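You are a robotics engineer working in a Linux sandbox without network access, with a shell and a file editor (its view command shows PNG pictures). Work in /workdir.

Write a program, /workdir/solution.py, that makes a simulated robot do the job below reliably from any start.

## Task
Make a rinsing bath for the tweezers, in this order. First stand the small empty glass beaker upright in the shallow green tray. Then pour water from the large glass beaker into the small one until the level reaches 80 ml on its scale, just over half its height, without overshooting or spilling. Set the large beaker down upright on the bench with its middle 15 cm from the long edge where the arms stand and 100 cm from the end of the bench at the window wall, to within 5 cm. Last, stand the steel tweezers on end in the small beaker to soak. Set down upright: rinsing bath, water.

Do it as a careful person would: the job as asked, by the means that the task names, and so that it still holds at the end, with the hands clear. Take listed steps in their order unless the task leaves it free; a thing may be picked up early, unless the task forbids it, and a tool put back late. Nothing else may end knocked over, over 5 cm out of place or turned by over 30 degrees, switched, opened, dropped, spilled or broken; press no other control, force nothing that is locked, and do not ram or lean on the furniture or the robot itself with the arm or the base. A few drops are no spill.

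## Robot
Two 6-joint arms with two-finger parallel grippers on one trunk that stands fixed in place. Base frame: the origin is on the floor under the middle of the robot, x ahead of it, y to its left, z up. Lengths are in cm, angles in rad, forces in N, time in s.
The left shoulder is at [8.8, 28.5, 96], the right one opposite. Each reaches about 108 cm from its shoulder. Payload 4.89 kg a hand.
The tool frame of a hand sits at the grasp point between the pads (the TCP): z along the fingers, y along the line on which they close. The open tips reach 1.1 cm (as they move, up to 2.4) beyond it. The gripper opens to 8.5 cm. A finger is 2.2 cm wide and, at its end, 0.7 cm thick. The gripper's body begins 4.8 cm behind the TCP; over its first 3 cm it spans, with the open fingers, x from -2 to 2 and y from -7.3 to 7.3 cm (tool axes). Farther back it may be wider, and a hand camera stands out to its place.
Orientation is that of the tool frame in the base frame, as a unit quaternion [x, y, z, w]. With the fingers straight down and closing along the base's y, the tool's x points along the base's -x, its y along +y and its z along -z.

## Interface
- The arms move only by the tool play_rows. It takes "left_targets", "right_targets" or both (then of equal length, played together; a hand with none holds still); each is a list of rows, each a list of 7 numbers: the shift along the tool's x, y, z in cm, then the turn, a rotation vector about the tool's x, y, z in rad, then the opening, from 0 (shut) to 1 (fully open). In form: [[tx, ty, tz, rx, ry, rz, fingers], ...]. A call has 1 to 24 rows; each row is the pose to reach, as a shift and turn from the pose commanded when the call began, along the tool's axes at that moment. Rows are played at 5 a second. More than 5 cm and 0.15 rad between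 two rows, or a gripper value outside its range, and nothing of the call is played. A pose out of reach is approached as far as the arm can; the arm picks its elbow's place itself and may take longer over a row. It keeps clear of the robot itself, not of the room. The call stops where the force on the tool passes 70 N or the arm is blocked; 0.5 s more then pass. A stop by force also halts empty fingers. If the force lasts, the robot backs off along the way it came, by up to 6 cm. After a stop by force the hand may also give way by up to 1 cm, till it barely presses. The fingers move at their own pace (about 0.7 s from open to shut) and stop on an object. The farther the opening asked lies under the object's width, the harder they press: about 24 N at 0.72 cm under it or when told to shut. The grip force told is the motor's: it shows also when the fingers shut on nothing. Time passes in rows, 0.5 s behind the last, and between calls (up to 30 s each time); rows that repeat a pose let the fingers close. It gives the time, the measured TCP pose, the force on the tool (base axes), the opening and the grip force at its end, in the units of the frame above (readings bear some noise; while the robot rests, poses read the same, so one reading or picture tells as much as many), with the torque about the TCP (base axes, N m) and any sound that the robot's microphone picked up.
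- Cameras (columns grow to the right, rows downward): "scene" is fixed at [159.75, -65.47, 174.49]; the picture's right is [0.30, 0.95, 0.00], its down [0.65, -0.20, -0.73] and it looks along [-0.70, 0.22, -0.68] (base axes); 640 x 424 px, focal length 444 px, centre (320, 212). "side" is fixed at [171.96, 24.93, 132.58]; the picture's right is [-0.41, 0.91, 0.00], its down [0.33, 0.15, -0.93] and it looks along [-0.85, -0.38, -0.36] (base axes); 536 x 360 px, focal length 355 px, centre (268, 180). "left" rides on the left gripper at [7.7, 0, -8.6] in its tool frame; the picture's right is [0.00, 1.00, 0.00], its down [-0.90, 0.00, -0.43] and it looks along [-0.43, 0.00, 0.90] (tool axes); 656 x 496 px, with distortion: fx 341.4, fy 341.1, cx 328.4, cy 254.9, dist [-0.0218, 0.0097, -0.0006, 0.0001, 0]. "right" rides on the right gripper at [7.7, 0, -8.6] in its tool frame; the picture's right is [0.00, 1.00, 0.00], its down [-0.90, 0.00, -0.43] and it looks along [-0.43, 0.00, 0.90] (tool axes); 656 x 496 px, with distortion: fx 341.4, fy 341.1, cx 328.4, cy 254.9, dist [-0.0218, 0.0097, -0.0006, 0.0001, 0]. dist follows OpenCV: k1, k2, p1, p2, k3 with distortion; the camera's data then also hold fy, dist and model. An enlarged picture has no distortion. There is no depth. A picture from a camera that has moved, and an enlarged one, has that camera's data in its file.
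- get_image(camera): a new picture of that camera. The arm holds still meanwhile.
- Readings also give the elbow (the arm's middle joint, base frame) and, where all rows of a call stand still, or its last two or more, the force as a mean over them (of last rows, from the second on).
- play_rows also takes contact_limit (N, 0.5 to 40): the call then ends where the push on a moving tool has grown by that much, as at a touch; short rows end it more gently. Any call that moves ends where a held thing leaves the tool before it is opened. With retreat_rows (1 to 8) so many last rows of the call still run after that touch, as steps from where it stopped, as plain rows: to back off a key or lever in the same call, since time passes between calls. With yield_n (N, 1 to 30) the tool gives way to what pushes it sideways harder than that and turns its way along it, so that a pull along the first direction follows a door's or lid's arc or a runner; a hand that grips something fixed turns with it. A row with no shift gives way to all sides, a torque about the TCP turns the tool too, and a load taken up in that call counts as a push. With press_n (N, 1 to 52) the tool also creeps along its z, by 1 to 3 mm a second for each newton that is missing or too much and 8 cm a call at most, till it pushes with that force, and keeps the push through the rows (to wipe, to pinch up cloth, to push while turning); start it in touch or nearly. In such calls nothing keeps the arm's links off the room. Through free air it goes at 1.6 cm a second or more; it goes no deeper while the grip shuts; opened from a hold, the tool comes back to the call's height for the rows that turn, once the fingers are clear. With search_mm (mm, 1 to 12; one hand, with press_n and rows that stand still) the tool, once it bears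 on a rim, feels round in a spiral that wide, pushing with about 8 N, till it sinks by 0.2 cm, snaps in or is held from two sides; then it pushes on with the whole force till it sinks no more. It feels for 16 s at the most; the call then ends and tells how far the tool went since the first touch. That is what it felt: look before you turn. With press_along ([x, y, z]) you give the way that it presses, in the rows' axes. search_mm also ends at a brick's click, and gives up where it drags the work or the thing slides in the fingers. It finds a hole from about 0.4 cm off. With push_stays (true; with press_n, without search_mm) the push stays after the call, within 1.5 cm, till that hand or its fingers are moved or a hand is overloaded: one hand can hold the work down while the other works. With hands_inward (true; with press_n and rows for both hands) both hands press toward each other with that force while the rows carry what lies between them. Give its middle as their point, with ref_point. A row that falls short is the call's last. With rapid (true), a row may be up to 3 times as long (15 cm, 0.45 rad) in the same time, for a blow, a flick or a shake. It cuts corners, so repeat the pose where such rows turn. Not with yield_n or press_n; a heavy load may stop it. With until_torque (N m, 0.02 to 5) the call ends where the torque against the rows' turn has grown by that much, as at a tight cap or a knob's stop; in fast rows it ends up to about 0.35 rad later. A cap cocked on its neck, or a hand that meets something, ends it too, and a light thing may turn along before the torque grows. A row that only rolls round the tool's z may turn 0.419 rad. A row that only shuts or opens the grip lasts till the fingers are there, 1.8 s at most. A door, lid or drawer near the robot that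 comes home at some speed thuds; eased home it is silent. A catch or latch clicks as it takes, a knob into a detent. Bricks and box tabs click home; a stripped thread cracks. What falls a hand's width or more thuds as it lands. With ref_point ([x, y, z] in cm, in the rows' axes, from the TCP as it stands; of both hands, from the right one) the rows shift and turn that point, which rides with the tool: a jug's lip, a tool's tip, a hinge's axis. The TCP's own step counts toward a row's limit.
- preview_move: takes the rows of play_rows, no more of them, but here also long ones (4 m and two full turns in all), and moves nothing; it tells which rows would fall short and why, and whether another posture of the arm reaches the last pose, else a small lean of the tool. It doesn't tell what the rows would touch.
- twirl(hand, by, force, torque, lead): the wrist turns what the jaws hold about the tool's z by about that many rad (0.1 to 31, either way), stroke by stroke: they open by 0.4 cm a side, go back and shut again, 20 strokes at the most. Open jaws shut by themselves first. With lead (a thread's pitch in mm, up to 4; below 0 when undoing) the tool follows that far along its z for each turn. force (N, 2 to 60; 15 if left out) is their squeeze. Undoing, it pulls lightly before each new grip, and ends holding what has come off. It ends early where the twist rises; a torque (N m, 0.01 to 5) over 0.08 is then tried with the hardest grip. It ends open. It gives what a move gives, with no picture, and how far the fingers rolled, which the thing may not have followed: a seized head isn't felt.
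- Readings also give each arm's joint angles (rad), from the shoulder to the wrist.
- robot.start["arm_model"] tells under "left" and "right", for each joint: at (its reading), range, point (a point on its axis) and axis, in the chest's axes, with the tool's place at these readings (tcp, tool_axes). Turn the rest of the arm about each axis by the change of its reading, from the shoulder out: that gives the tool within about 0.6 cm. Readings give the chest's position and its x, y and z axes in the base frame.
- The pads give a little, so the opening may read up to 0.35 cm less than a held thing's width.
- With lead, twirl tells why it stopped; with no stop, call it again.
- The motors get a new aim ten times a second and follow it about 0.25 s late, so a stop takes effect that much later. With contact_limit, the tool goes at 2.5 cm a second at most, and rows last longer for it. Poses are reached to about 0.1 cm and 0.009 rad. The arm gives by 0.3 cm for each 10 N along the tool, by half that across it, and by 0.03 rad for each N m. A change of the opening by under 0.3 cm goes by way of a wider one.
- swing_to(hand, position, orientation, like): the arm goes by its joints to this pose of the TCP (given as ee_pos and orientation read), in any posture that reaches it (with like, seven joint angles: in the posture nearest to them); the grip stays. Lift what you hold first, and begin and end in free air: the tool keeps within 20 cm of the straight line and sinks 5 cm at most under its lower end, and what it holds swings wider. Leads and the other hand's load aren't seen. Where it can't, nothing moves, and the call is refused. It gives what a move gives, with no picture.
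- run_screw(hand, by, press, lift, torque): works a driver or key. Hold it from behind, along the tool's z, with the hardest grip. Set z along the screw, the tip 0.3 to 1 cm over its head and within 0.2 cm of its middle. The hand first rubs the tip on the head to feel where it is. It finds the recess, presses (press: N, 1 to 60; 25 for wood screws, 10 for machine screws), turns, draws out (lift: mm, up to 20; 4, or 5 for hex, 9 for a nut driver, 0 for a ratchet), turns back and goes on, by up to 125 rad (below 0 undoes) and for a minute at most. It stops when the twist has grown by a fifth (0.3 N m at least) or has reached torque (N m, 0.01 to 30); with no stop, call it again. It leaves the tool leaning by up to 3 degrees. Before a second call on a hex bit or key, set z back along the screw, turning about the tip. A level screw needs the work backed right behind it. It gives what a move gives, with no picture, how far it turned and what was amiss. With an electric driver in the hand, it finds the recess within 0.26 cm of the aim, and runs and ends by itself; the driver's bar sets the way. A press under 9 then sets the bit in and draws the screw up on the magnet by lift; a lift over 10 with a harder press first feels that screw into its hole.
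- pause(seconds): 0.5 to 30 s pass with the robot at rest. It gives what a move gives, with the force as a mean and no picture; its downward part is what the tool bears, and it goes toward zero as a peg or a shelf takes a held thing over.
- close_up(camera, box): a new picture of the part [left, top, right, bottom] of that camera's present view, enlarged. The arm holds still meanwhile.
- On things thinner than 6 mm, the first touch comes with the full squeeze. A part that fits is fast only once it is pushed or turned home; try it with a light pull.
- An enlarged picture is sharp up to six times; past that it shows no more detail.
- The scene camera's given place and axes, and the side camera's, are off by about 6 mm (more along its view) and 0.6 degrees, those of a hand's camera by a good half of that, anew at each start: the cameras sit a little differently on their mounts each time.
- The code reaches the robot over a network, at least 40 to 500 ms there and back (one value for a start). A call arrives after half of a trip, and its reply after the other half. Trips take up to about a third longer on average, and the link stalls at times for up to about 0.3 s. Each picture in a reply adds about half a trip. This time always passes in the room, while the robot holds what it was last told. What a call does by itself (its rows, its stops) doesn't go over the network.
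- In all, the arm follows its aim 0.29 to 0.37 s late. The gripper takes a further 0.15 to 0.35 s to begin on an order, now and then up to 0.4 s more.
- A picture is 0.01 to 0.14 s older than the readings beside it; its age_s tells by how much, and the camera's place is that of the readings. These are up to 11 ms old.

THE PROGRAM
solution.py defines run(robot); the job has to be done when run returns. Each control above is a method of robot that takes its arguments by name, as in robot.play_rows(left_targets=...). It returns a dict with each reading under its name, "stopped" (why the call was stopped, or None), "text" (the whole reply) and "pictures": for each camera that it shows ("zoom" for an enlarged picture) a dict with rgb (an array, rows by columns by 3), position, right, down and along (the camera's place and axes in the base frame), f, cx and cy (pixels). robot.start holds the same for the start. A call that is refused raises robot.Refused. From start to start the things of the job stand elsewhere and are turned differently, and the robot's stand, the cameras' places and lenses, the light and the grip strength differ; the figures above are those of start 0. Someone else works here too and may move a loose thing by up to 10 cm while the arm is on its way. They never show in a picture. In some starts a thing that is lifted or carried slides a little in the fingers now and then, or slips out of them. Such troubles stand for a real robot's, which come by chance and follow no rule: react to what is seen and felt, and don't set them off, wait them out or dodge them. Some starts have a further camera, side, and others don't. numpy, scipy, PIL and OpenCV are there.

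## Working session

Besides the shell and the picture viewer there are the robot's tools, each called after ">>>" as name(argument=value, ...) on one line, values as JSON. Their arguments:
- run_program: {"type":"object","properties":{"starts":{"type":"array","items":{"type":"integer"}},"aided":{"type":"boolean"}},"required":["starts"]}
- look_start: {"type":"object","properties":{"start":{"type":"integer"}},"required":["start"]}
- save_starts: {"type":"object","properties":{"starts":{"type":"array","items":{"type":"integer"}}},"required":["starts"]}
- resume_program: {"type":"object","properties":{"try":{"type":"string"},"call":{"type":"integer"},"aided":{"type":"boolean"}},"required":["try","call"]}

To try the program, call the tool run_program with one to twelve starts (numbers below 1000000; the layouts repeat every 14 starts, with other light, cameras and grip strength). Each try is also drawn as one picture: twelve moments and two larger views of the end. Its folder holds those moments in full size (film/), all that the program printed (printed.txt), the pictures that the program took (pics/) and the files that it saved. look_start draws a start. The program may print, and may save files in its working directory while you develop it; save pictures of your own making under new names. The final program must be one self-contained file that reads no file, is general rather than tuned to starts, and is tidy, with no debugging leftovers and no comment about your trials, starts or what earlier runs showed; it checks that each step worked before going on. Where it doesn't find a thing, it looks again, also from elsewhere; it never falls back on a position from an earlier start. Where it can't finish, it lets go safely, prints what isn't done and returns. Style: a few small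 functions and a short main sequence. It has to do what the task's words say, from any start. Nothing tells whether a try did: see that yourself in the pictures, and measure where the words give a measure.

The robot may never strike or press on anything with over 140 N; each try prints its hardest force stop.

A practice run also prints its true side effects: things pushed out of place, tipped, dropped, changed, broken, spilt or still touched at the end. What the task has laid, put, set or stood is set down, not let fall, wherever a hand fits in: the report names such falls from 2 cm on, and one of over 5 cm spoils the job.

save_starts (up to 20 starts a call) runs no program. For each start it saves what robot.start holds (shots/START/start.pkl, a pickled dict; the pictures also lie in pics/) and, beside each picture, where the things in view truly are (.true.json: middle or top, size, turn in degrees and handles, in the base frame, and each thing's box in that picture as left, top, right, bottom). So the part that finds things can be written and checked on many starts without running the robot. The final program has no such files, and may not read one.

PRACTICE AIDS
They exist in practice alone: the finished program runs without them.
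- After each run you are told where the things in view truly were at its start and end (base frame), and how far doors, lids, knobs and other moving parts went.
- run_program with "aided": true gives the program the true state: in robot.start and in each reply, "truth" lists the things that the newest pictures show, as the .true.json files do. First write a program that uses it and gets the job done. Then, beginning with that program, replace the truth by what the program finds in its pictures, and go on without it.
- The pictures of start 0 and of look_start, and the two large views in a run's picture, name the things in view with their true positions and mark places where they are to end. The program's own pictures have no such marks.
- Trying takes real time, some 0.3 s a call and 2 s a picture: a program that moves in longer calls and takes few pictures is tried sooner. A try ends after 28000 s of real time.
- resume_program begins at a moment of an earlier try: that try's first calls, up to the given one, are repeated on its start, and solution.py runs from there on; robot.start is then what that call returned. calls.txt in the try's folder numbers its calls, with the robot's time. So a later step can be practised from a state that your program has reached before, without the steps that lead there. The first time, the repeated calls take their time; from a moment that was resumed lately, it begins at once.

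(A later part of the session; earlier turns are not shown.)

View /workdir/v/m0.png

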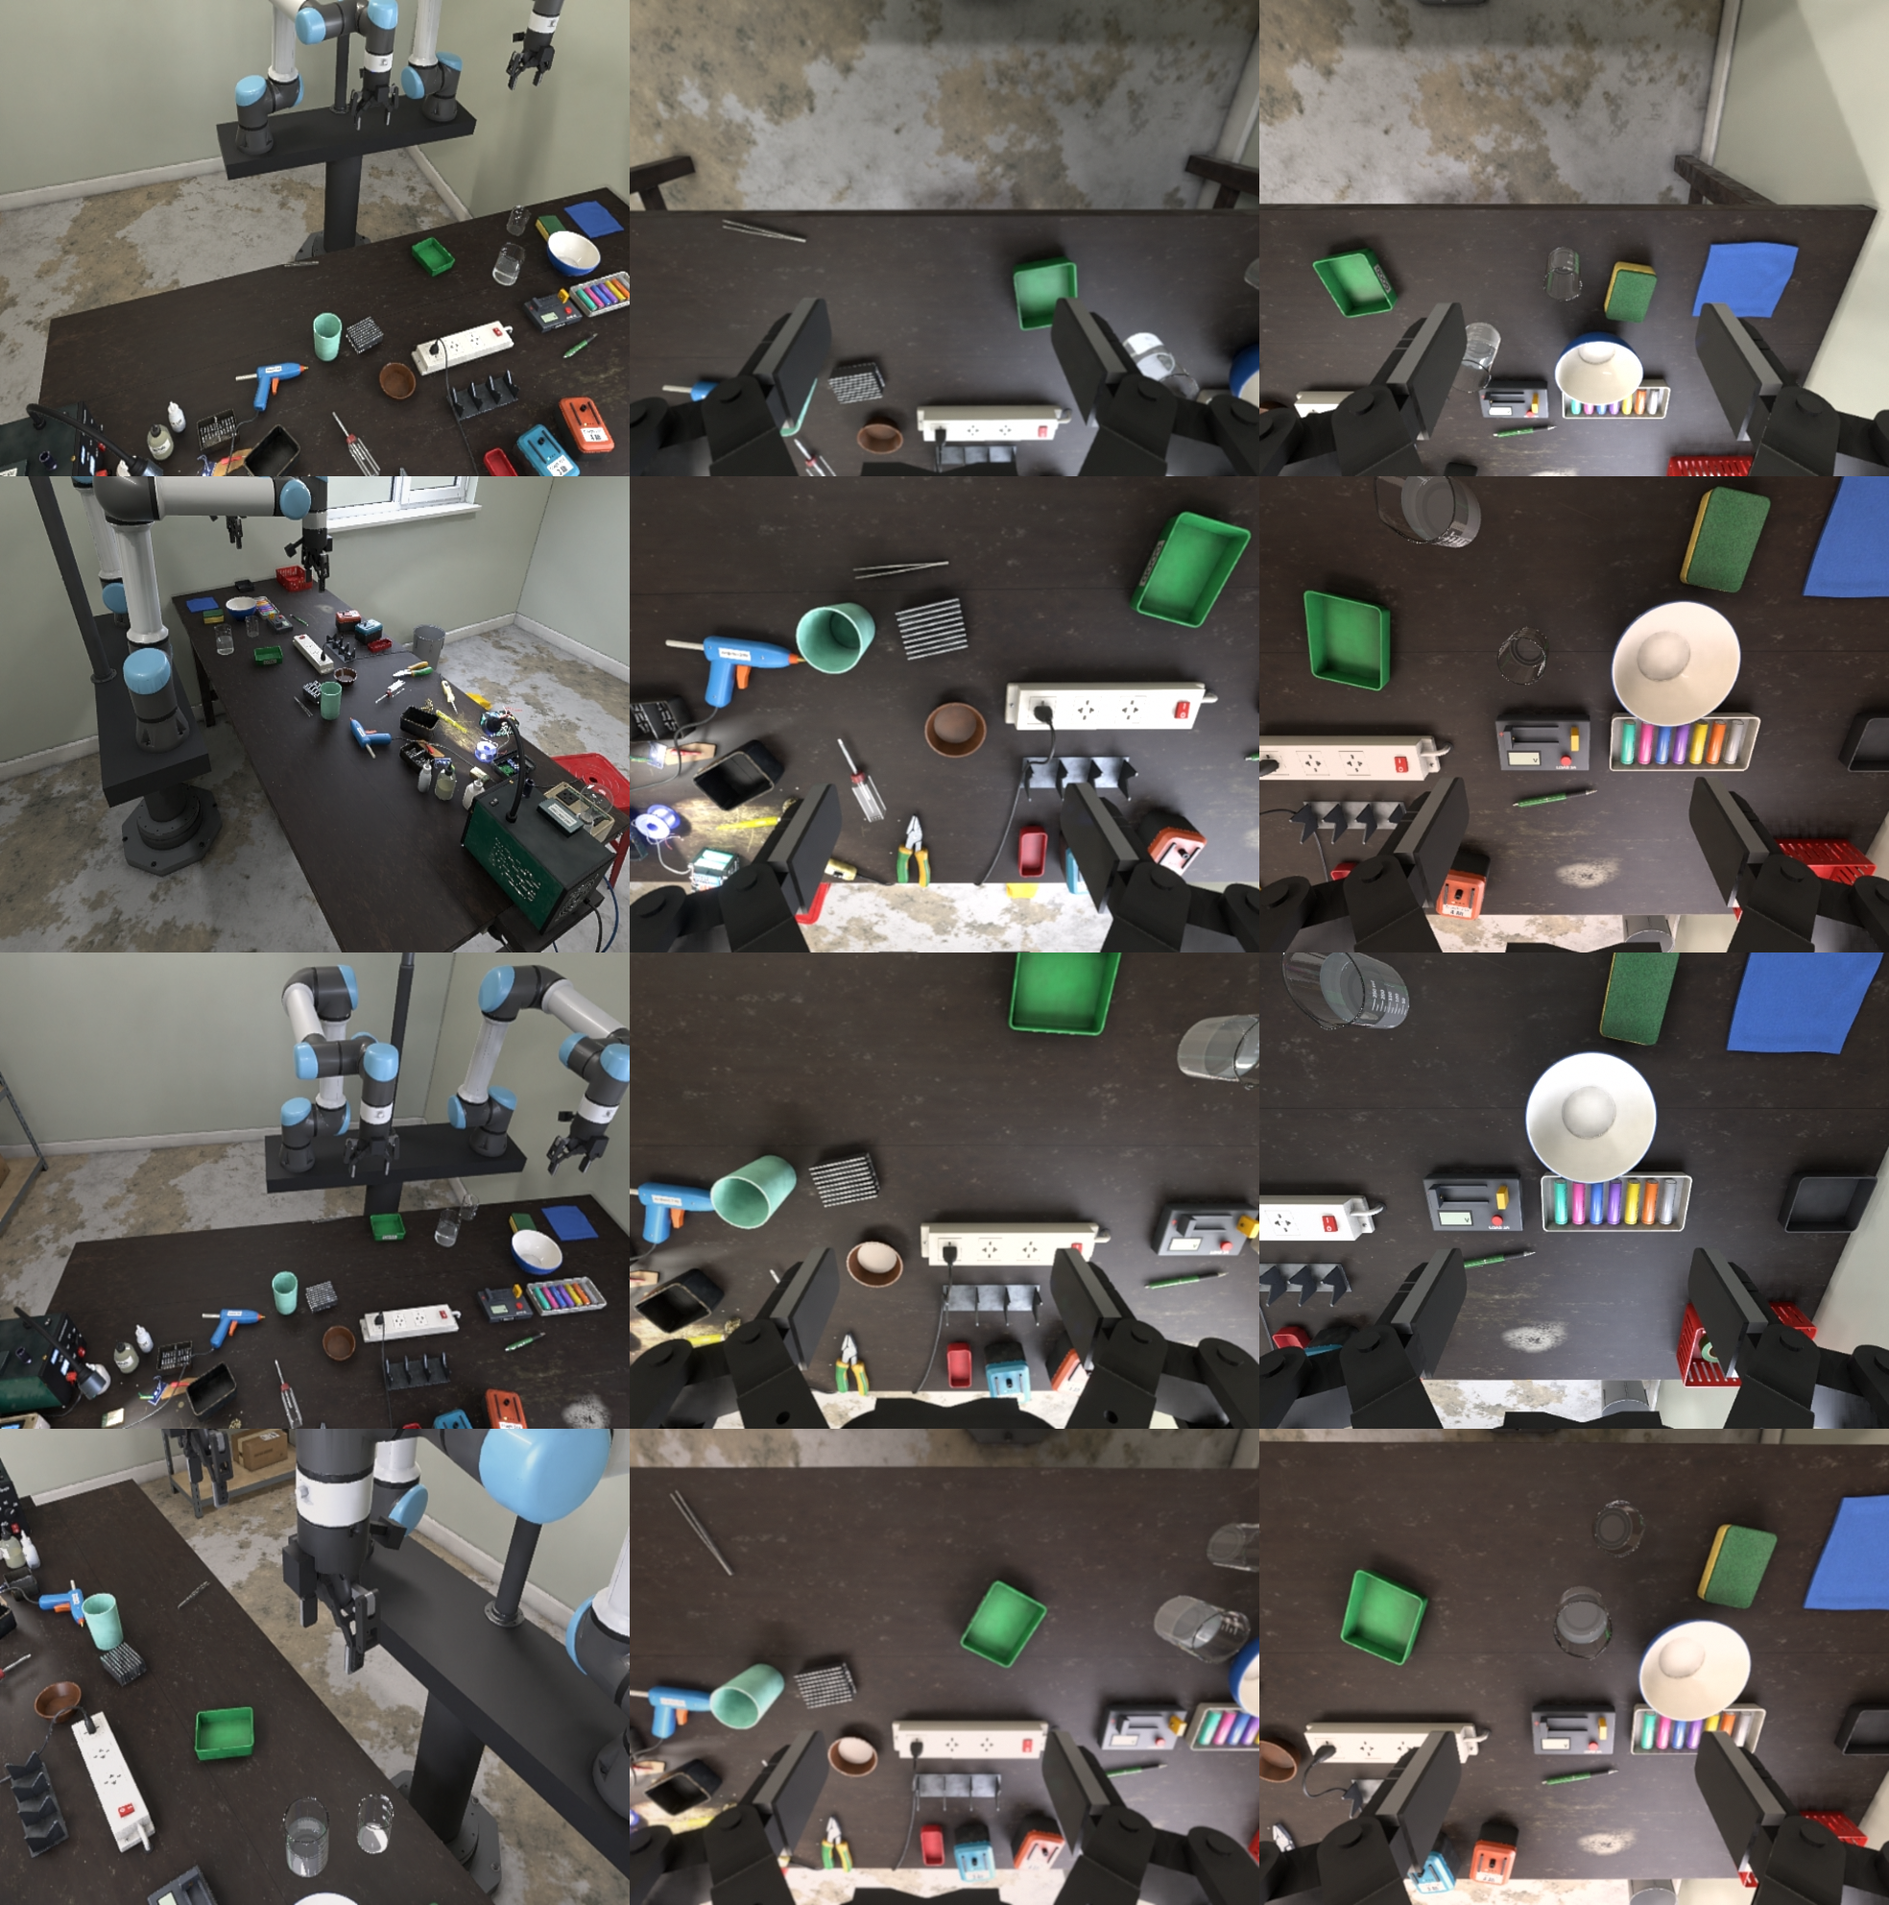

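View /workdir/v/m1.png

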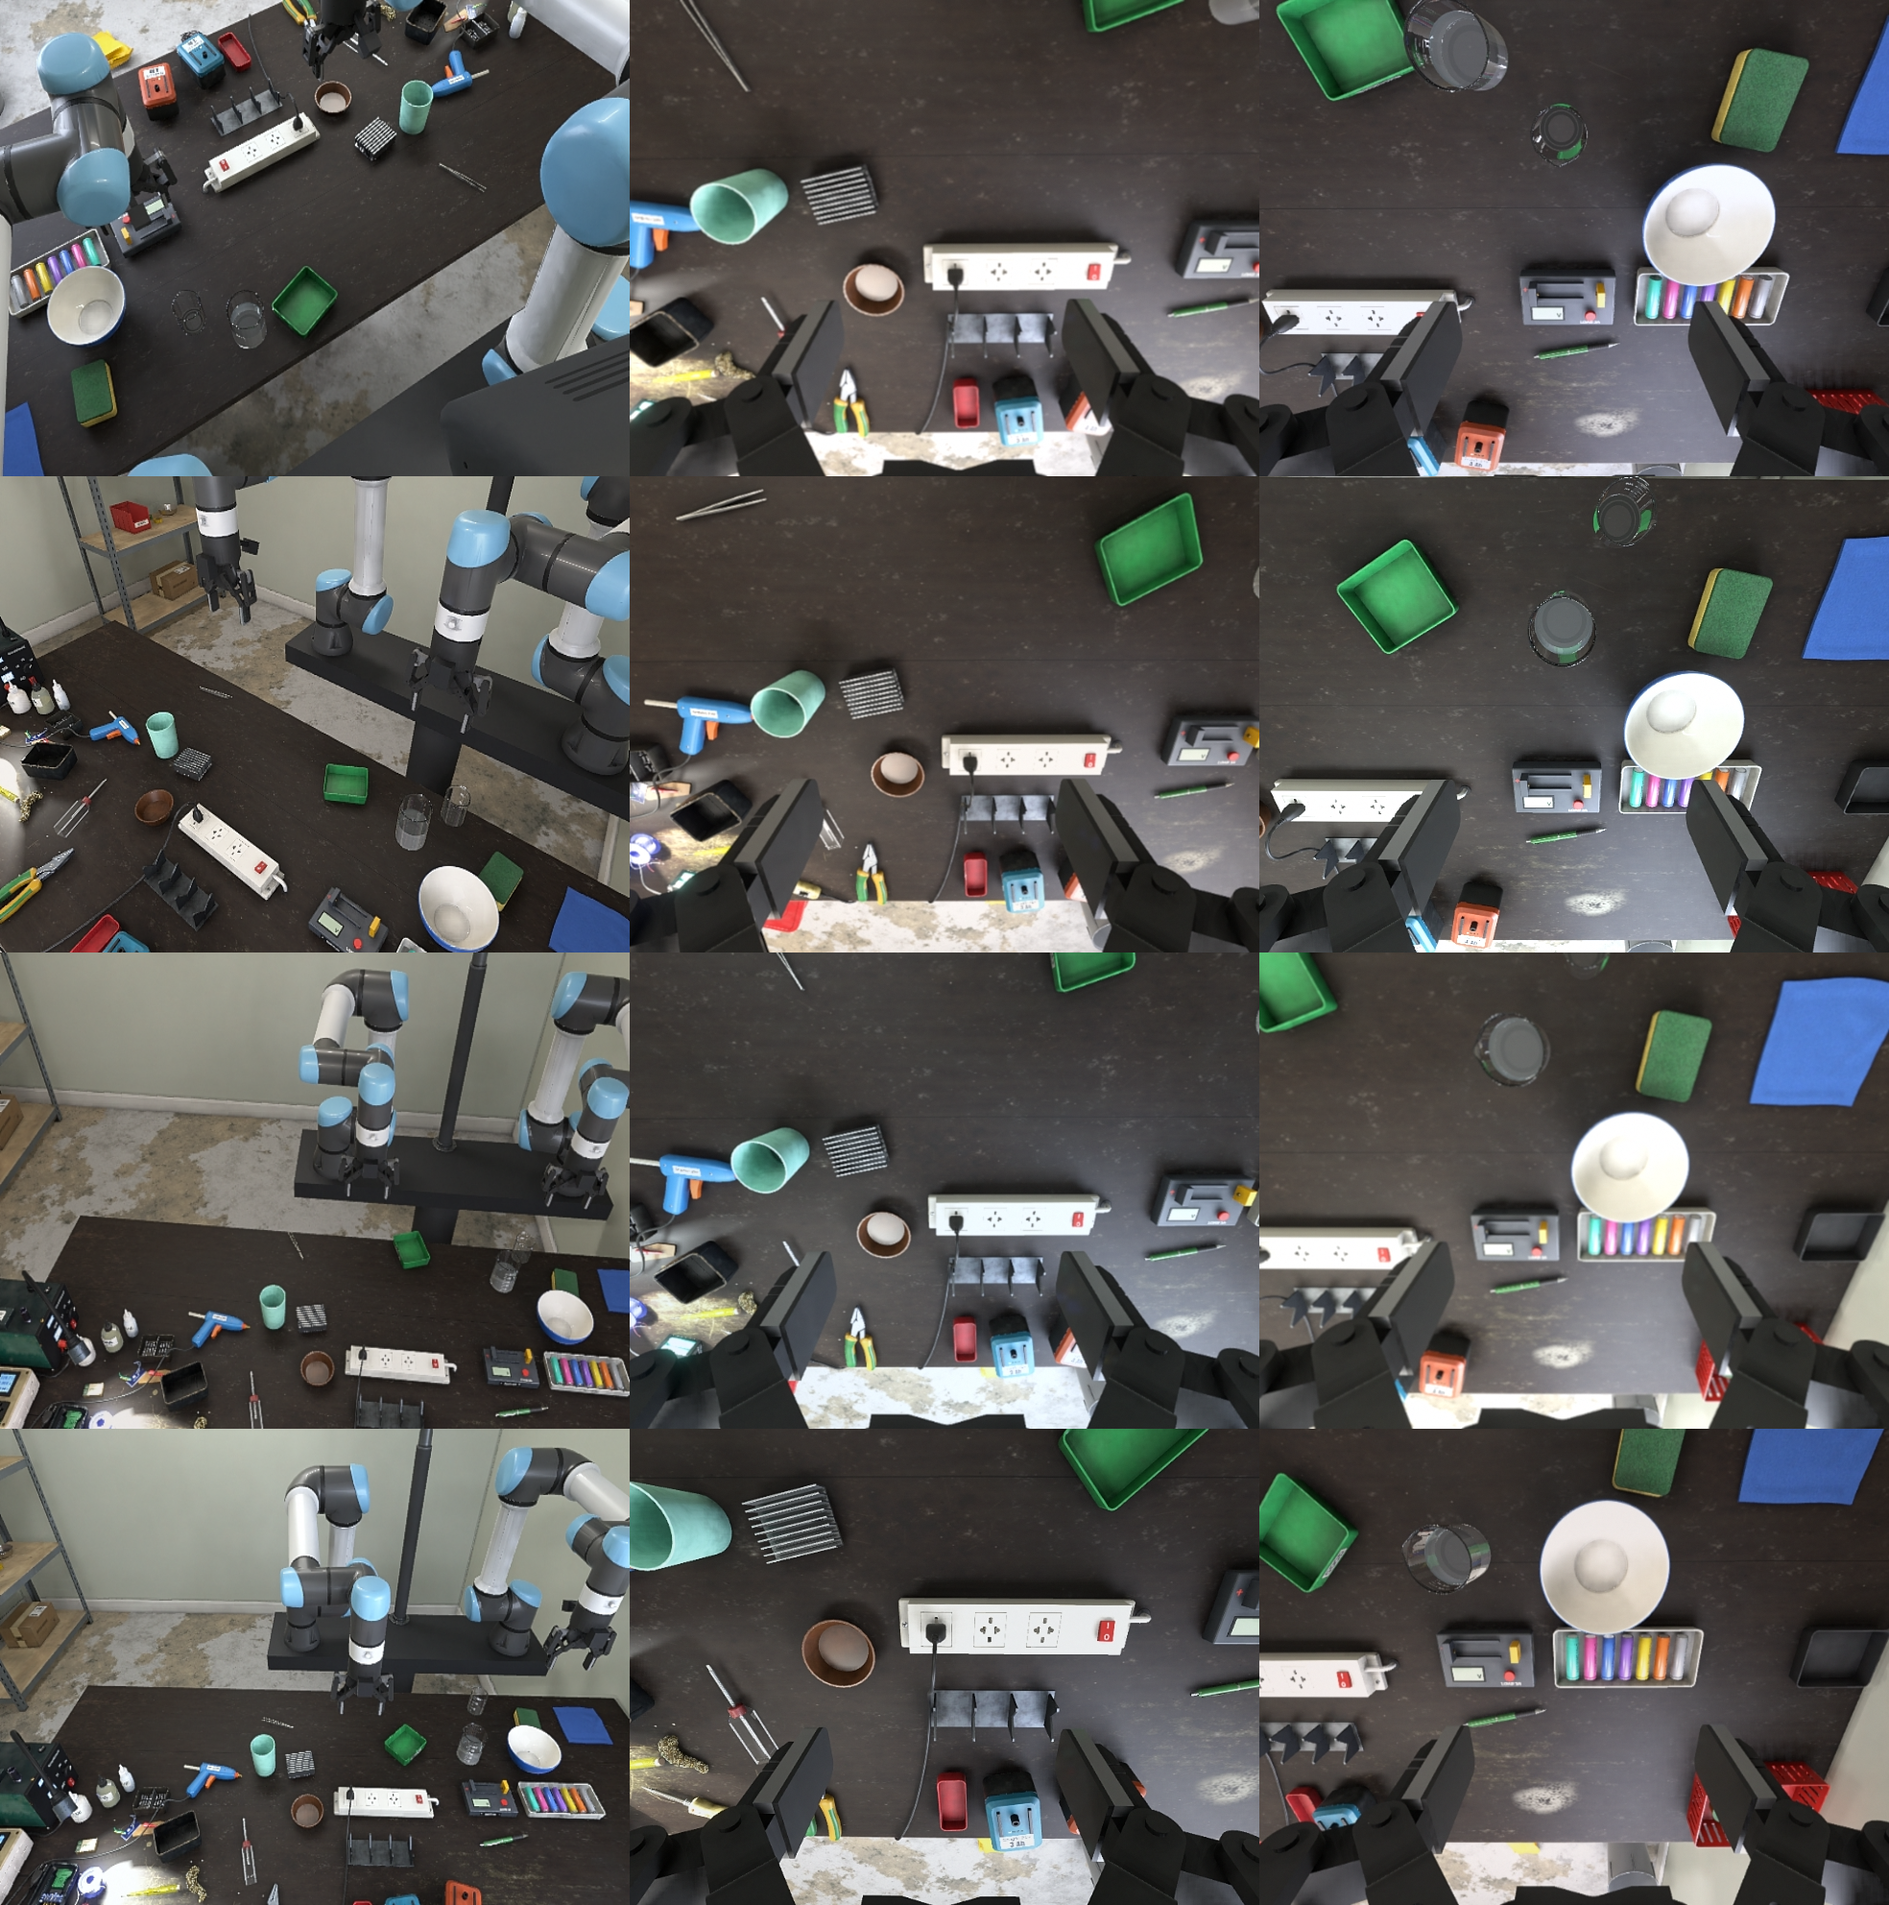

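View /workdir/v/m2.png

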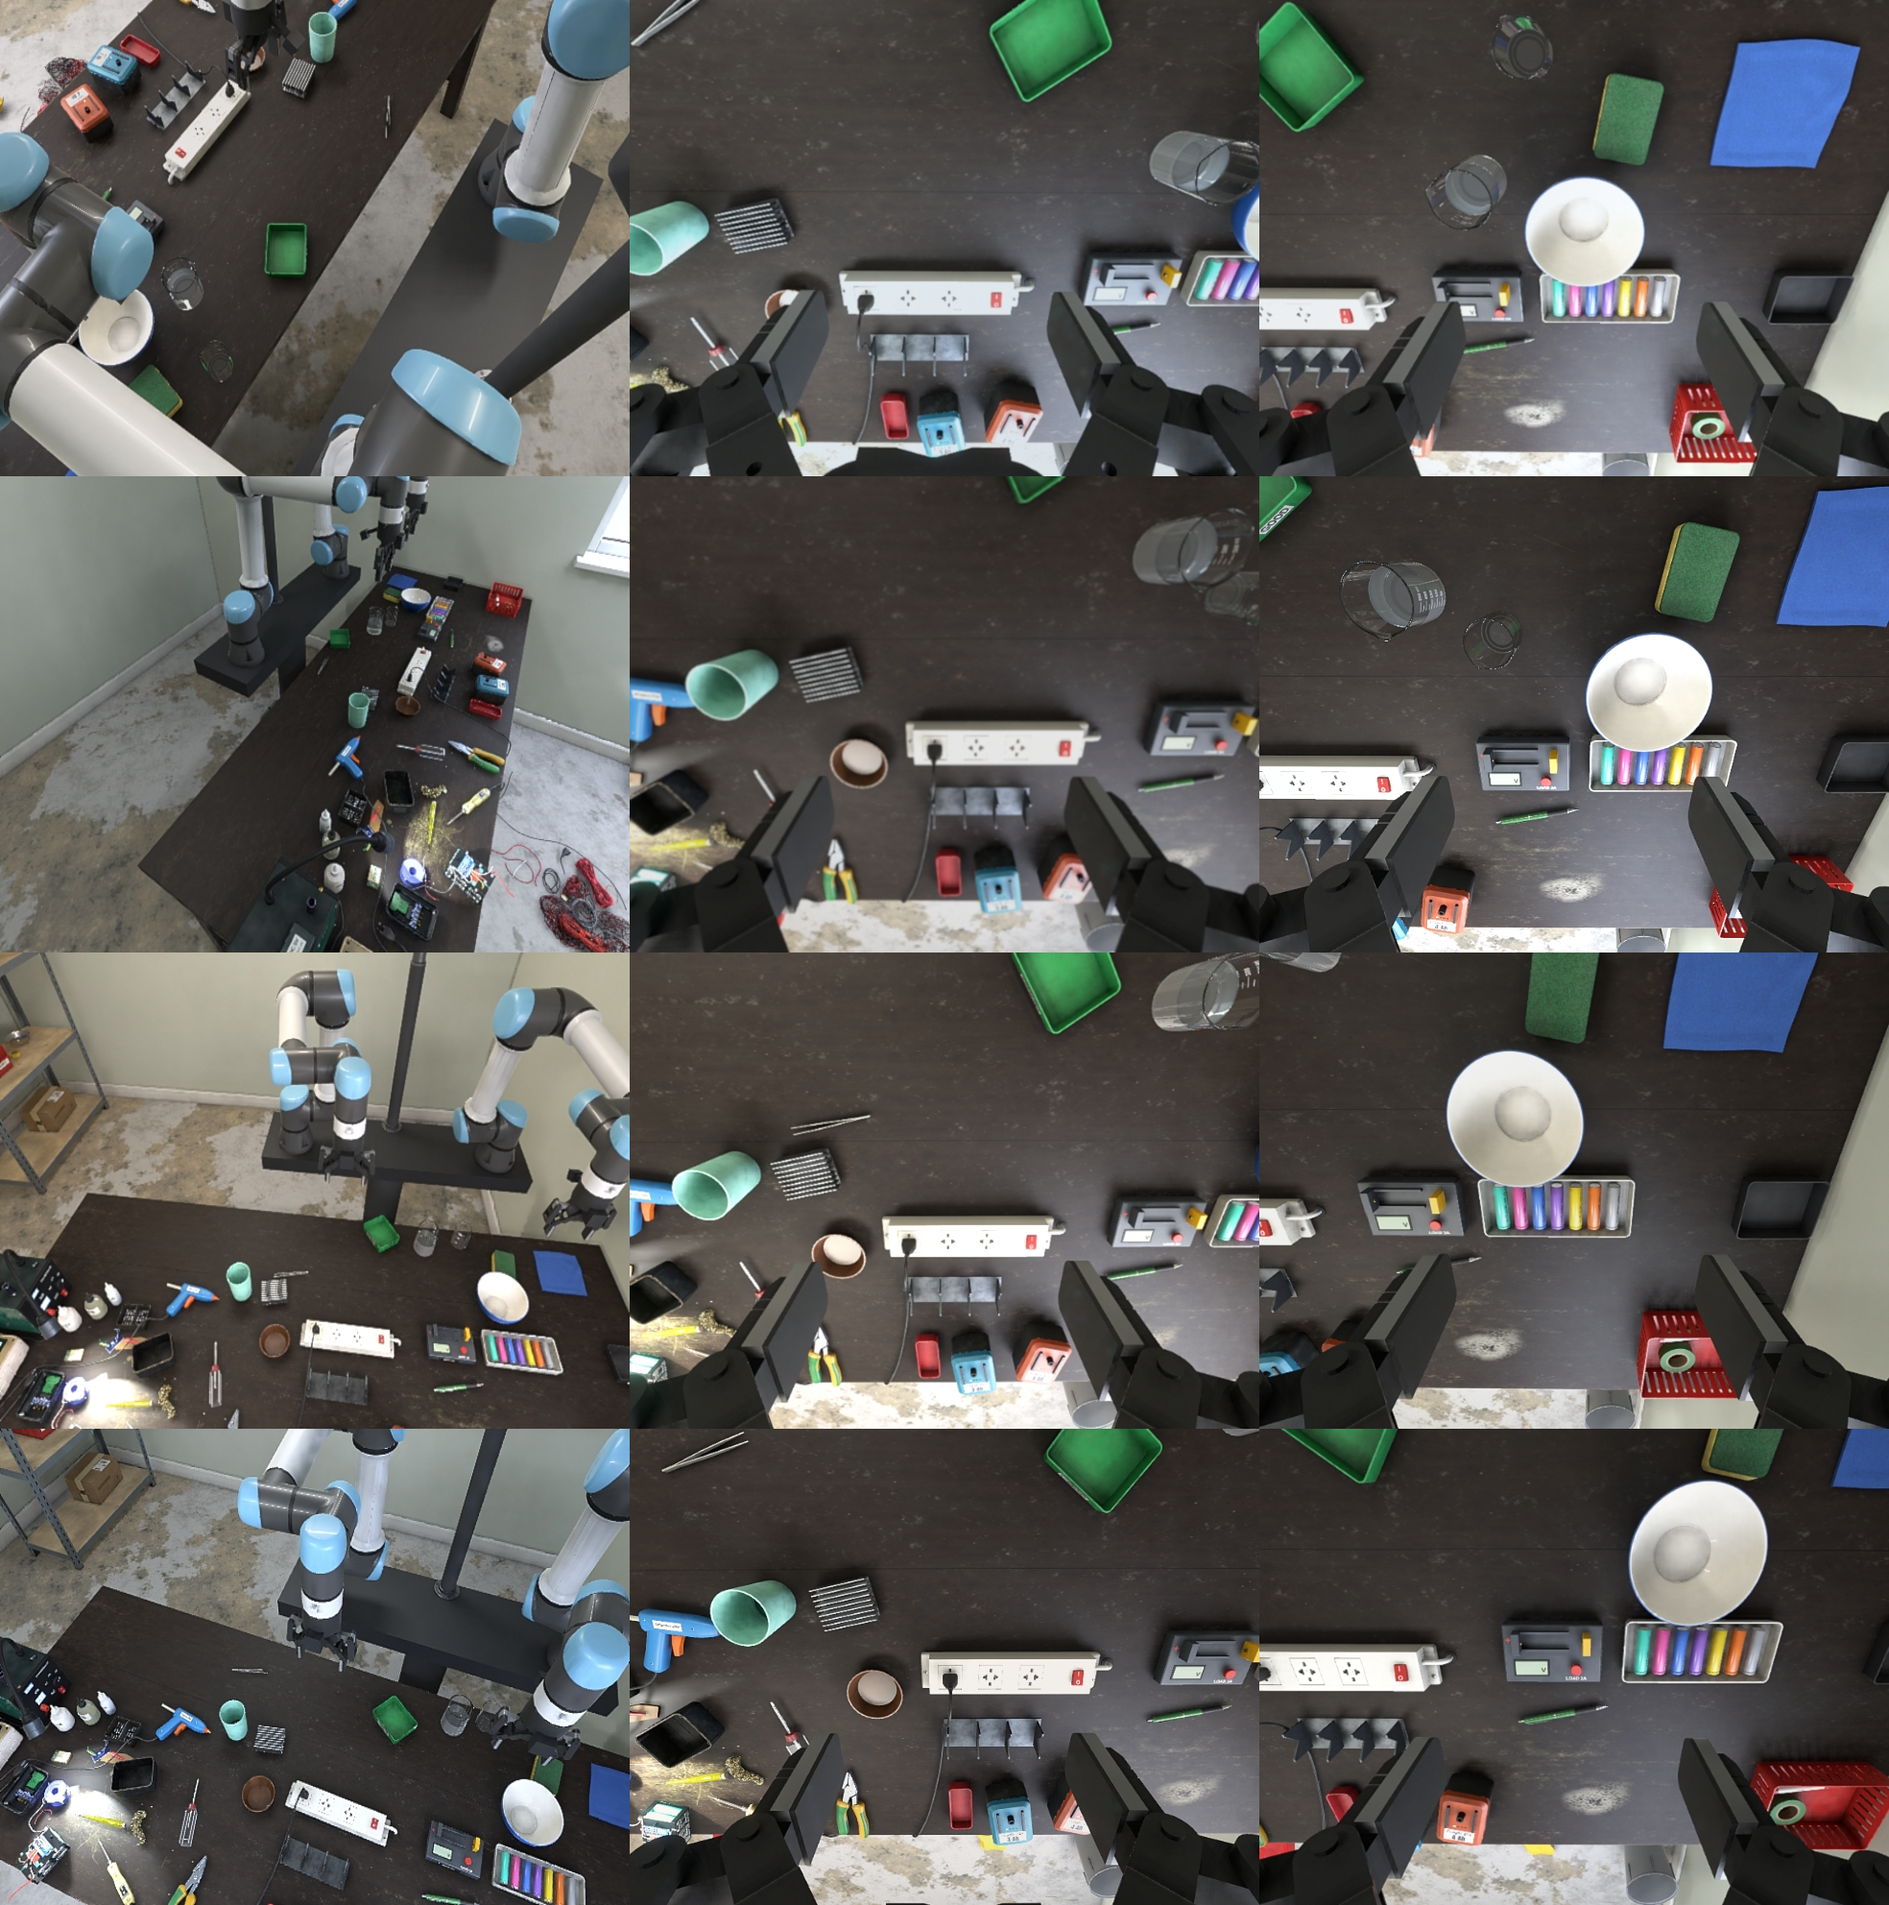

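>>> look_start(start=9)

```text
time: 0.0
left_ee_pos: [48.47, 28.13, 109.68]
left_orientation: [0.0, 1.0, 0.0, 0.0]
left_wrist_force: [-0.5, 0.1, -0.3]
left_wrist_torque: [-0.02, 0.03, -0.02]
left_finger_gap: 8.54
left_grasp_force: 0.2
left_joint angles: [0.01, -0.15, 0.0, 1.827, 1.677, 1.571, 0.01]
left_elbow: [-0.17, 41.1, 138.0]
right_ee_pos: [53.18, -17.67, 112.58]
right_orientation: [0.0, 1.0, 0.0, 0.0]
right_wrist_force: [0.3, -0.2, -0.7]
right_wrist_torque: [-0.01, 0.03, -0.03]
right_finger_gap: 8.52
right_grasp_force: 0.0
right_joint angles: [0.222, 0.052, 0.0, 1.562, 1.613, 1.571, 0.222]
right_elbow: [8.14, -40.9, 138.42]
chest position: [-0.0, -0.01, 95.99]
chest axes: [[1.0, 0.0, 0.0], [0.0, 1.0, 0.0], [0.0, 0.0, 1.0]]
pictures: runs/002_start9/pics/000_scene.png, runs/002_start9/pics/000_right.png, runs/002_start9/pics/000_left.png, runs/002_start9/pics/000_side.png
```

```bash
mkdir -p /workdir/dev && cd /workdir/dev && cat > base.py <<'EOF'
import numpy as np, cv2, pickle, json
from scipy.spatial.transform import Rotation as Rot

def rz(a): return Rot.from_euler('z', a).as_matrix()
def rot(v): return Rot.from_rotvec(v).as_matrix()
DOWN = np.diag([-1.0, 1.0, -1.0])
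CAM = np.array([7.7, 0, -8.6])

class Arm:
    def __init__(s, robot, name):
        s.robot, s.name = robot, name
        s.opening = 1.0
        s.read(robot.start)
        s.opening = min(1.0, s.gap/8.5)
    def read(s, r):
        s.last = r
        s.p = np.array(r[s.name+'_ee_pos'], float)
        s.R = Rot.from_quat(r[s.name+'_orientation']).as_matrix()
        s.gap = r[s.name+'_finger_gap']
        s.q = r[s.name+'_joint angles']
        return r
    def play(s, poses, **kw):
        for i in range(0, len(poses), 24):
            rows = [list(s.R.T@(p-s.p))+list(Rot.from_matrix(s.R.T@R).as_rotvec())+[s.opening] for p, R in poses[i:i+24]]
            r = s.read(s.robot.play_rows(**{s.name+'_targets': rows}, **kw))
            if r['stopped']:
                print('stopped', r['stopped']); break
        return r
    def go(s, p, R=None, step=3.0, turn=0.09, **kw):
        R = s.R if R is None else R
        p = np.array(p, float)
        w = Rot.from_matrix(R@s.R.T).as_rotvec()
        n = int(max(2, np.ceil(np.linalg.norm(p-s.p)/step), np.ceil(np.linalg.norm(w)/turn)))
        t = (1-np.cos(np.pi*np.arange(1, n+1)/n))/2
        return s.play([(s.p+(p-s.p)*u, rot(w*u)@s.R) for u in t], **kw)
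    def grip(s, o):
        s.opening = o
        return s.play([(s.p, s.R)]*2)

def truth(r):
    T = {}
    for t in r.get('truth', []):
        T[t['name']+('_top' if 'top' in t else '')] = t
    return T
EOF
cat > e1.py <<'EOF'
def run(robot):
    print(type(robot.start['truth']), [m for m in dir(robot) if not m.startswith('_')])
    T = truth(robot.start)
    L = Arm(robot, 'left'); Rr = Arm(robot, 'right')
    for sec in (0.5, 2, 2, 2, 10, 10, 10, 30, 30, 30, 30):
        r = robot.pause(seconds=sec)
        print(sec, r['time'], r['left_wrist_force'], r['left_wrist_torque'], r['right_wrist_force'])
    print(r['text'])
    for name in ('water beaker', 'small rinsing beaker'):
        c = np.array(T[name]['centre'])
        r = L.go([c[0], c[1], 97], DOWN)
        print(r['text'], list(r['pictures']))
        r = robot.get_image(camera='left')
        print(r['text'], r.get('truth'))
        r = robot.close_up(camera='left', box=[228, 60, 428, 260])
        print(r['text'], {k: (v if k != 'rgb' else v.shape) for k, v in r['pictures']['zoom'].items()})
    c = np.array(T['steel tweezers']['centre'])
    Rr.go([c[0], c[1], 90], DOWN)
    r = robot.get_image(camera='right')
    L.go([50, 30, 110], DOWN)
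    # side view of the large beaker
    c = np.array(T['water beaker']['centre'])
    Rv = rz(np.pi/2) @ rot([0, -0.7, 0]) @ DOWN
    Rr.go([c[0], c[1]-30, 105], DOWN)
    Rv = rz(np.pi/2) @ rot([0, -0.6, 0]) @ DOWN
    Rr.go([c[0], c[1]-16, 90], Rv)
    r = robot.get_image(camera='right')
    r = robot.close_up(camera='right', box=[228, 100, 428, 300])
EOF
cat base.py e1.py > ../solution.py
```

```text
(no output)
```

>>> run_program(starts=[3], aided=true)

```text
start 3: the program ran to its end; ended at 181 s after 24 calls; force stops 0; side effects: none; picture: runs/003_start3/film.png
truly, at the start (base frame, cm): small rinsing beaker middle [47.4, 20.8, 78.5], turned -84.0 degrees; good cell tray top [59.0, -10.9, 75.2], turned -27.0 degrees; water beaker middle [58.4, 16.9, 79.7], turned -162.0 degrees; bench back strip top [51.0, -60.0, 75.0], turned 90.0 degrees; steel tweezers middle [46.2, -53.4, 75.4], turned 25.0 degrees; blue sponge bowl middle [65.2, 32.0, 78.4], turned 90.0 degrees; sliding cell contact middle [76.2, 20.3, 78.5], slid to 0.0 (shut 0.0, open 1.5); good cell tray middle [59.0, -10.9, 76.3], turned -27.0 degrees; sponge middle [52.0, 37.0, 76.6]; load test key middle [80.2, 19.0, 77.8], slid to -0.0 (shut 0.0, open 0.3); cell tester middle [78.2, 15.7, 77.1], turned 90.0 degrees
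truly, at the end (base frame, cm): small rinsing beaker middle [47.4, 20.8, 78.5], turned -84.0 degrees; good cell tray top [59.0, -10.9, 75.2], turned -27.0 degrees; water beaker middle [58.4, 16.9, 79.7], turned -162.0 degrees; bench back strip top [51.0, -60.0, 75.0], turned 90.0 degrees; good cell tray middle [59.0, -10.9, 76.3], turned -27.0 degrees; power strip switch middle [80.5, -5.0, 78.5], turned to 12.0 degrees (shut -12.0, open 12.0); cell tester middle [78.2, 15.7, 77.1], turned 90.0 degrees; sliding cell contact middle [76.2, 20.3, 78.5], slid to 0.0 (shut 0.0, open 1.5); load test key middle [80.2, 19.0, 77.8], slid to -0.0 (shut 0.0, open 0.3); blue sponge bowl middle [65.2, 32.0, 78.4], turned 90.0 degrees; sponge middle [52.0, 37.0, 76.6]; iron plug middle [80.5, -24.5, 79.6], turned 90.0 degrees; lithium cell middle [78.0, 28.2, 76.3], turned 180.0 degrees; pen middle [89.0, 17.0, 75.5], turned 102.0 degrees; lithium cell middle [78.0, 30.8, 76.3], turned 180.0 degrees; lithium cell middle [78.0, 33.4, 76.3], turned 180.0 degrees
truly, parts that move: sliding cell contact slides from 0 (shut) to 15 (open) mm: 0 at the start, 0 to 0 on the way, 0 at the end; load test key slides from 0 (shut) to 3 (open) mm: -0 at the start, -0 to -0 on the way, -0 at the end; tweezers leg turns from 0 (shut) to 5 (open) degrees: -0 at the start, -0 to -0 on the way, -0 at the end; glue gun trigger turns from 0 (shut) to 20 (open) degrees: -0 at the start, -0 to -0 on the way, -0 at the end; power strip switch turns from -12 (shut) to 12 (open) degrees: 12 at the start, 12 to 12 on the way, 12 at the end
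ame': 'small rinsing beaker', 'centre': [47.4, 20.8, 78.5], 'size': [5.9, 5.7, 7.0], 'yaw': -84.0, 'tilt': 0, 'foot_top_z': [75.0, 82.0]}, {'name': 'good cell tray', 'top': [59.0, -10.9, 75.2], 'size': [9.6, 7.6], 'yaw': -27.0}, {'name': 'water beaker', 'centre': [58.4, 16.9, 79.7], 'size': [7.5, 7.1, 9.5], 'yaw': -162.0, 'tilt': 0, 'foot_top_z': [75.0, 84.5]}, {'name': 'bench back strip', 'top': [51.0, -60.0, 75.0], 'size': [116.0, 25.0], 'yaw': 90.0}, {'name': 'steel tweezers', 'centre': [46.2, -53.4, 75.4], 'size': [11.8, 0.5, 0.8], 'yaw': 25.0, 'tilt': 0, 'foot_top_z': [75.0, 75.8]}, {'name': 'sponge', 'centre': [52.0, 37.0, 76.6], 'corners': [[47.1, 34.8, 75.3], [55.9, 33.3, 75.3], [56.9, 39.2, 76.7], [48.1, 40.7, 77.9]], 'top_z': 78.2}, {'name': 'blue sponge bowl', 'centre': [65.2, 32.0, 78.4], 'size': [15.0, 14.8, 6.8], 'yaw': 90.0, 'tilt': 0, 'foot_top_z': [75.0, 81.8]}, {'name': 'sliding cell contact', 'centre': [76.2, 20.3, 78.5], 'handles': [[76.2, 20.3, 79.0]], 'moves': 'slides', 'axis': [0.0, -1.0, 0.0], 'now': 0.0, 'shut_open': [0.0, 1.5]}, {'name': 'cell tester', 'centre': [78.2, 15.7, 77.1], 'size': [13.5, 8.5, 4.2], 'yaw': 90.0, 'tilt': 0, 'foot_top_z': [75.0, 79.2]}, {'name': 'lithium cell', 'centre': [78.0, 28.2, 76.3], 'size': [6.5, 1.8, 1.8], 'yaw': 180.0, 'tilt': 0, 'foot_top_z': [75.4, 77.2]}, {'name': 'load test key', 'centre': [80.2, 19.0, 77.8], 'handles': [[80.2, 19.0, 78.1]], 'moves': 'slides', 'axis': [0.0, 0.0, -1.0], 'now': -0.0, 'shut_open': [0.0, 0.3]}, {'name': 'lithium cell', 'centre': [78.0, 30.8, 76.3], 'size': [6.5, 1.8, 1.8], 'yaw': 180.0, 'tilt': 0, 'foot_top_z': [75.4, 77.2]}, {'name': 'lithium cell', 'centre': [78.0, 33.4, 76.3], 'size': [6.5, 1.8, 1.8], 'yaw': 180.0, 'tilt': 0, 'foot_top_z': [75.4, 77.2]}, {'name': 'good cell tray',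 'centre': [59.0, -10.9, 76.3], 'size': [11.0, 9.0, 2.6], 'yaw': -27.0, 'tilt': 0, 'foot_top_z': [75.0, 77.6]}, {'name': 'lithium cell', 'centre': [78.0, 36.0, 76.3], 'size': [6.5, 1.8, 1.8], 'yaw': -180.0, 'tilt': 0, 'foot_top_z': [75.4, 77.2]}, {'name': 'untested cell tray', 'centre': [78.0, 36.0, 76.1], 'size': [21.0, 9.0, 2.2], 'yaw': 90.0, 'tilt': 0, 'foot_top_z': [75.0, 77.2]}]
2.49 times; it has an f, cx and cy of its own {'position': array([ 39.79,  20.81, 105.43]), 'right': array([-0.001 ,  1.    , -0.0012]), 'down': array([0.9022, 0.0015, 0.4313]), 'along': array([ 4.313e-01, -7.000e-04, -9.022e-01]), 'f': 850.1, 'cx': 328.9, 'cy': 488.8, 'age_s': 0.114, 'rgb': (502, 656, 3)}
```

```bash
cd /workdir/runs/003_start3; ls . pics film; cut -c1-200 printed.txt | head -70; cat calls.txt | cut -c1-160
```

```text
.:
calls.txt
film
film.png
pics
printed.txt
solution.py

film:
00_0s.png
01_6s.png
02_19s.png
03_30s.png
04_41s.png
05_71s.png
06_71s.png
07_102s.png
08_132s.png
09_163s.png
10_173s.png
11_181s.png

pics:
000_left.json
000_left.png
000_right.json
000_right.png
000_scene.json
000_scene.png
000_side.json
000_side.png
021_left.json
021_left.png
022_zoom.json
022_zoom.png
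024_left.json
024_left.png
025_zoom.json
025_zoom.png
027_right.json
027_right.png
032_right.json
032_right.png
033_zoom.json
033_zoom.png
<class 'list'> ['Refused', 'start']
0.5 1.1 [0.4, -0.1, 0.9] [-0.02, 0.01, 0.0] [-0.3, -0.2, 0.7]
2 3.6 [0.3, 0.6, 0.7] [-0.01, 0.04, 0.04] [0.4, 0.2, -0.5]
2 6.2 [0.1, -0.2, -0.7] [-0.02, 0.0, -0.06] [0.0, 0.0, -0.2]
2 8.8 [-0.3, 0.5, -0.3] [-0.01, 0.02, -0.03] [0.5, -0.9, 0.6]
10 19.4 [-0.4, 0.1, 0.1] [0.0, 0.0, 0.04] [-0.3, 0.4, 0.9]
10 29.9 [0.1, 0.0, 1.6] [0.0, -0.03, 0.03] [-0.7, 0.3, 0.5]
10 40.5 [-0.1, 0.6, -0.4] [0.02, 0.02, -0.02] [0.0, 0.6, 0.4]
30 71.1 [0.3, 0.4, -0.4] [-0.02, 0.0, -0.02] [0.1, 0.1, -0.4]
30 101.7 [0.0, 0.3, 0.2] [0.01, 0.0, 0.0] [-0.4, 0.3, -1.2]
30 132.2 [0.5, 0.8, -1.0] [0.04, 0.0, -0.01] [0.4, 0.3, -0.5]
30 162.8 [-0.4, -0.1, -0.1] [0.04, -0.01, 0.0] [0.0, 0.6, -0.3]
time: 162.8
left_ee_pos: [53.77, 15.81, 113.24]
left_orientation: [0.0, 1.0, 0.0, 0.0]
left_wrist_force: [-0.4, -0.1, -0.1]
left_mean force: [-0.01, -0.03, 0.03]
left_wrist_torque: [0.04, -0.01, 0.0]
left_finger_gap: 8.51
left_grasp_force: 0.1
left_joint angles: [0.253, 0.086, 0.0, 1.51, 1.595, 1.571, 0.253]
left_elbow: [9.37, 40.09, 138.28]
right_ee_pos: [52.41, -19.93, 116.03]
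right_orientation: [0.0, 1.0, 0.0, 0.0]
right_wrist_force: [0.0, 0.6, -0.3]
right_mean force: [-0.02, 0.02, 0.08]
right_wrist_torque: [0.0, -0.03, 0.01]
right_finger_gap: 8.53
right_grasp_force: 0.1
right_joint angles: [0.18, 0.01, 0.0, 1.517, 1.527, 1.571, 0.18]
right_elbow: [6.33, -41.37, 138.3]
chest position: [-0.0, -0.02, 96.0]
chest axes: [[1.0, 0.0, 0.0], [0.0, 1.0, 0.0], [0.0, 0.0, 1.0]]
time: 164.7
left_ee_pos: [58.39, 16.78, 97.0]
left_orientation: [0.0, 1.0, 0.0, 0.0]
left_wrist_force: [-0.5, 0.1, 0.0]
left_wrist_torque: [0.01, 0.02, -0.02]
left_finger_gap: 8.51
left_grasp_force: 0.0
left_joint angles: [0.216, 0.257, 0.0, 1.733, 1.988, 1.571, 0.216]
left_elbow: [16.34, 38.89, 137.13]
right_ee_pos: [52.41, -19.94, 116.04]
right_orientation: [0.0, 1.0, 0.0, 0.0]
right_wrist_force: [-0.1, 0.1, -0.5]
right_wrist_torque: [0.01, -0.01, -0.02]
right_finger_gap: 8.53
right_grasp_force: 0.0
right_joint angles: [0.18, 0.01, 0.0, 1.517, 1.527, 1.571, 0.18]
right_elbow: [6.33, -41.37, 138.3]
left joints allow a turn about the tool's z of: [3.142, -2.793]
chest position: [-0.0, -0.02, 96.0]
chest axes: [[1.0, 0.0, 0.0], [0.0, 1.0, 0.0], [0.0, 0.0, 1.0]] []
taken [{'name': 'small rinsing beaker', 'centre': [47.4, 20.8, 78.5], 'size': [5.9, 5.7, 7.0], 'yaw': -84.0, 'tilt': 0, 'foot_top_z': [75.0, 82.0]}, {'name': 'good cell tray', 'top': [59.0, -10.9, 75.
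2.49 times; it has an f, cx and cy of its own {'position': array([ 50.83,  16.79, 105.58]), 'right': array([-4.e-04,  1.e+00, -8.e-04]), 'down': array([9.026e-01, 6.000e-04, 4.306e-01]), 'along': arra
time: 166.4
left_ee_pos: [47.44, 20.76, 96.91]
left_orientation: [0.0, 1.0, -0.001, 0.002]
left_wrist_force: [-0.2, -0.3, 0.4]
left_wrist_torque: [0.0, -0.04, 0.01]
left_finger_gap: 8.51
left_grasp_force: 0.0
left_joint angles: [0.182, -0.014, 0.0, 2.046, 2.035, 1.569, 0.182]
left_elbow: [5.38, 41.24, 138.74]
right_ee_pos: [52.4, -19.91, 116.03]
right_orientation: [0.0, 1.0, 0.0, 0.0]
right_wrist_force: [0.5, 0.2, 0.0]
right_wrist_torque: [0.01, -0.01, 0.0]
right_finger_gap: 8.53
right_grasp_force: 0.1
1 1.1 s pause
2 3.6 s pause
3 6.2 s pause
4 8.8 s pause
5 19.4 s pause
6 29.9 s pause
7 40.5 s pause
8 71.1 s pause
9 101.7 s pause
10 132.2 s pause
11 162.8 s pause
12 164.7 s play_rows
13 164.8 s get_image
14 164.9 s close_up
15 166.4 s play_rows
16 166.5 s get_image
17 166.6 s close_up
18 170.4 s play_rows
19 170.5 s get_image
20 172.6 s play_rows
21 176.3 s play_rows
22 180.8 s play_rows
23 180.8 s get_image
24 181.0 s close_up
```

```bash
cd /workdir/dev; cat > mont.py <<'EOF'
#!/usr/bin/env python3
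import sys, cv2, numpy as np
out, cols, w = sys.argv[1], int(sys.argv[2]), int(sys.argv[3])
ims = []
for f in sys.argv[4:]:
    im = cv2.imread(f)
    h = int(w*0.756)
    s = min(w/im.shape[1], h/im.shape[0])
    im = cv2.resize(im, None, fx=s, fy=s, interpolation=cv2.INTER_AREA)[:h, :w]
    c = np.zeros((h, w, 3), np.uint8); c[:im.shape[0], :im.shape[1]] = im
    cv2.putText(c, f.split('/')[-1][:-4], (3, 12), 0, 0.4, (0, 255, 255), 1)
    ims.append(c)
while len(ims) % cols: ims.append(np.zeros_like(ims[0]))
cv2.imwrite(out, np.vstack([np.hstack(ims[i:i+cols]) for i in range(0, len(ims), cols)]))
EOF
chmod +x mont.py; cd ../runs/003_start3/pics; ../../../dev/mont.py /workdir/v/a.png 3 640 021_left.png 022_zoom.png 025_zoom.png 027_right.png 032_right.png 033_zoom.png
```

```text
(no output)
```

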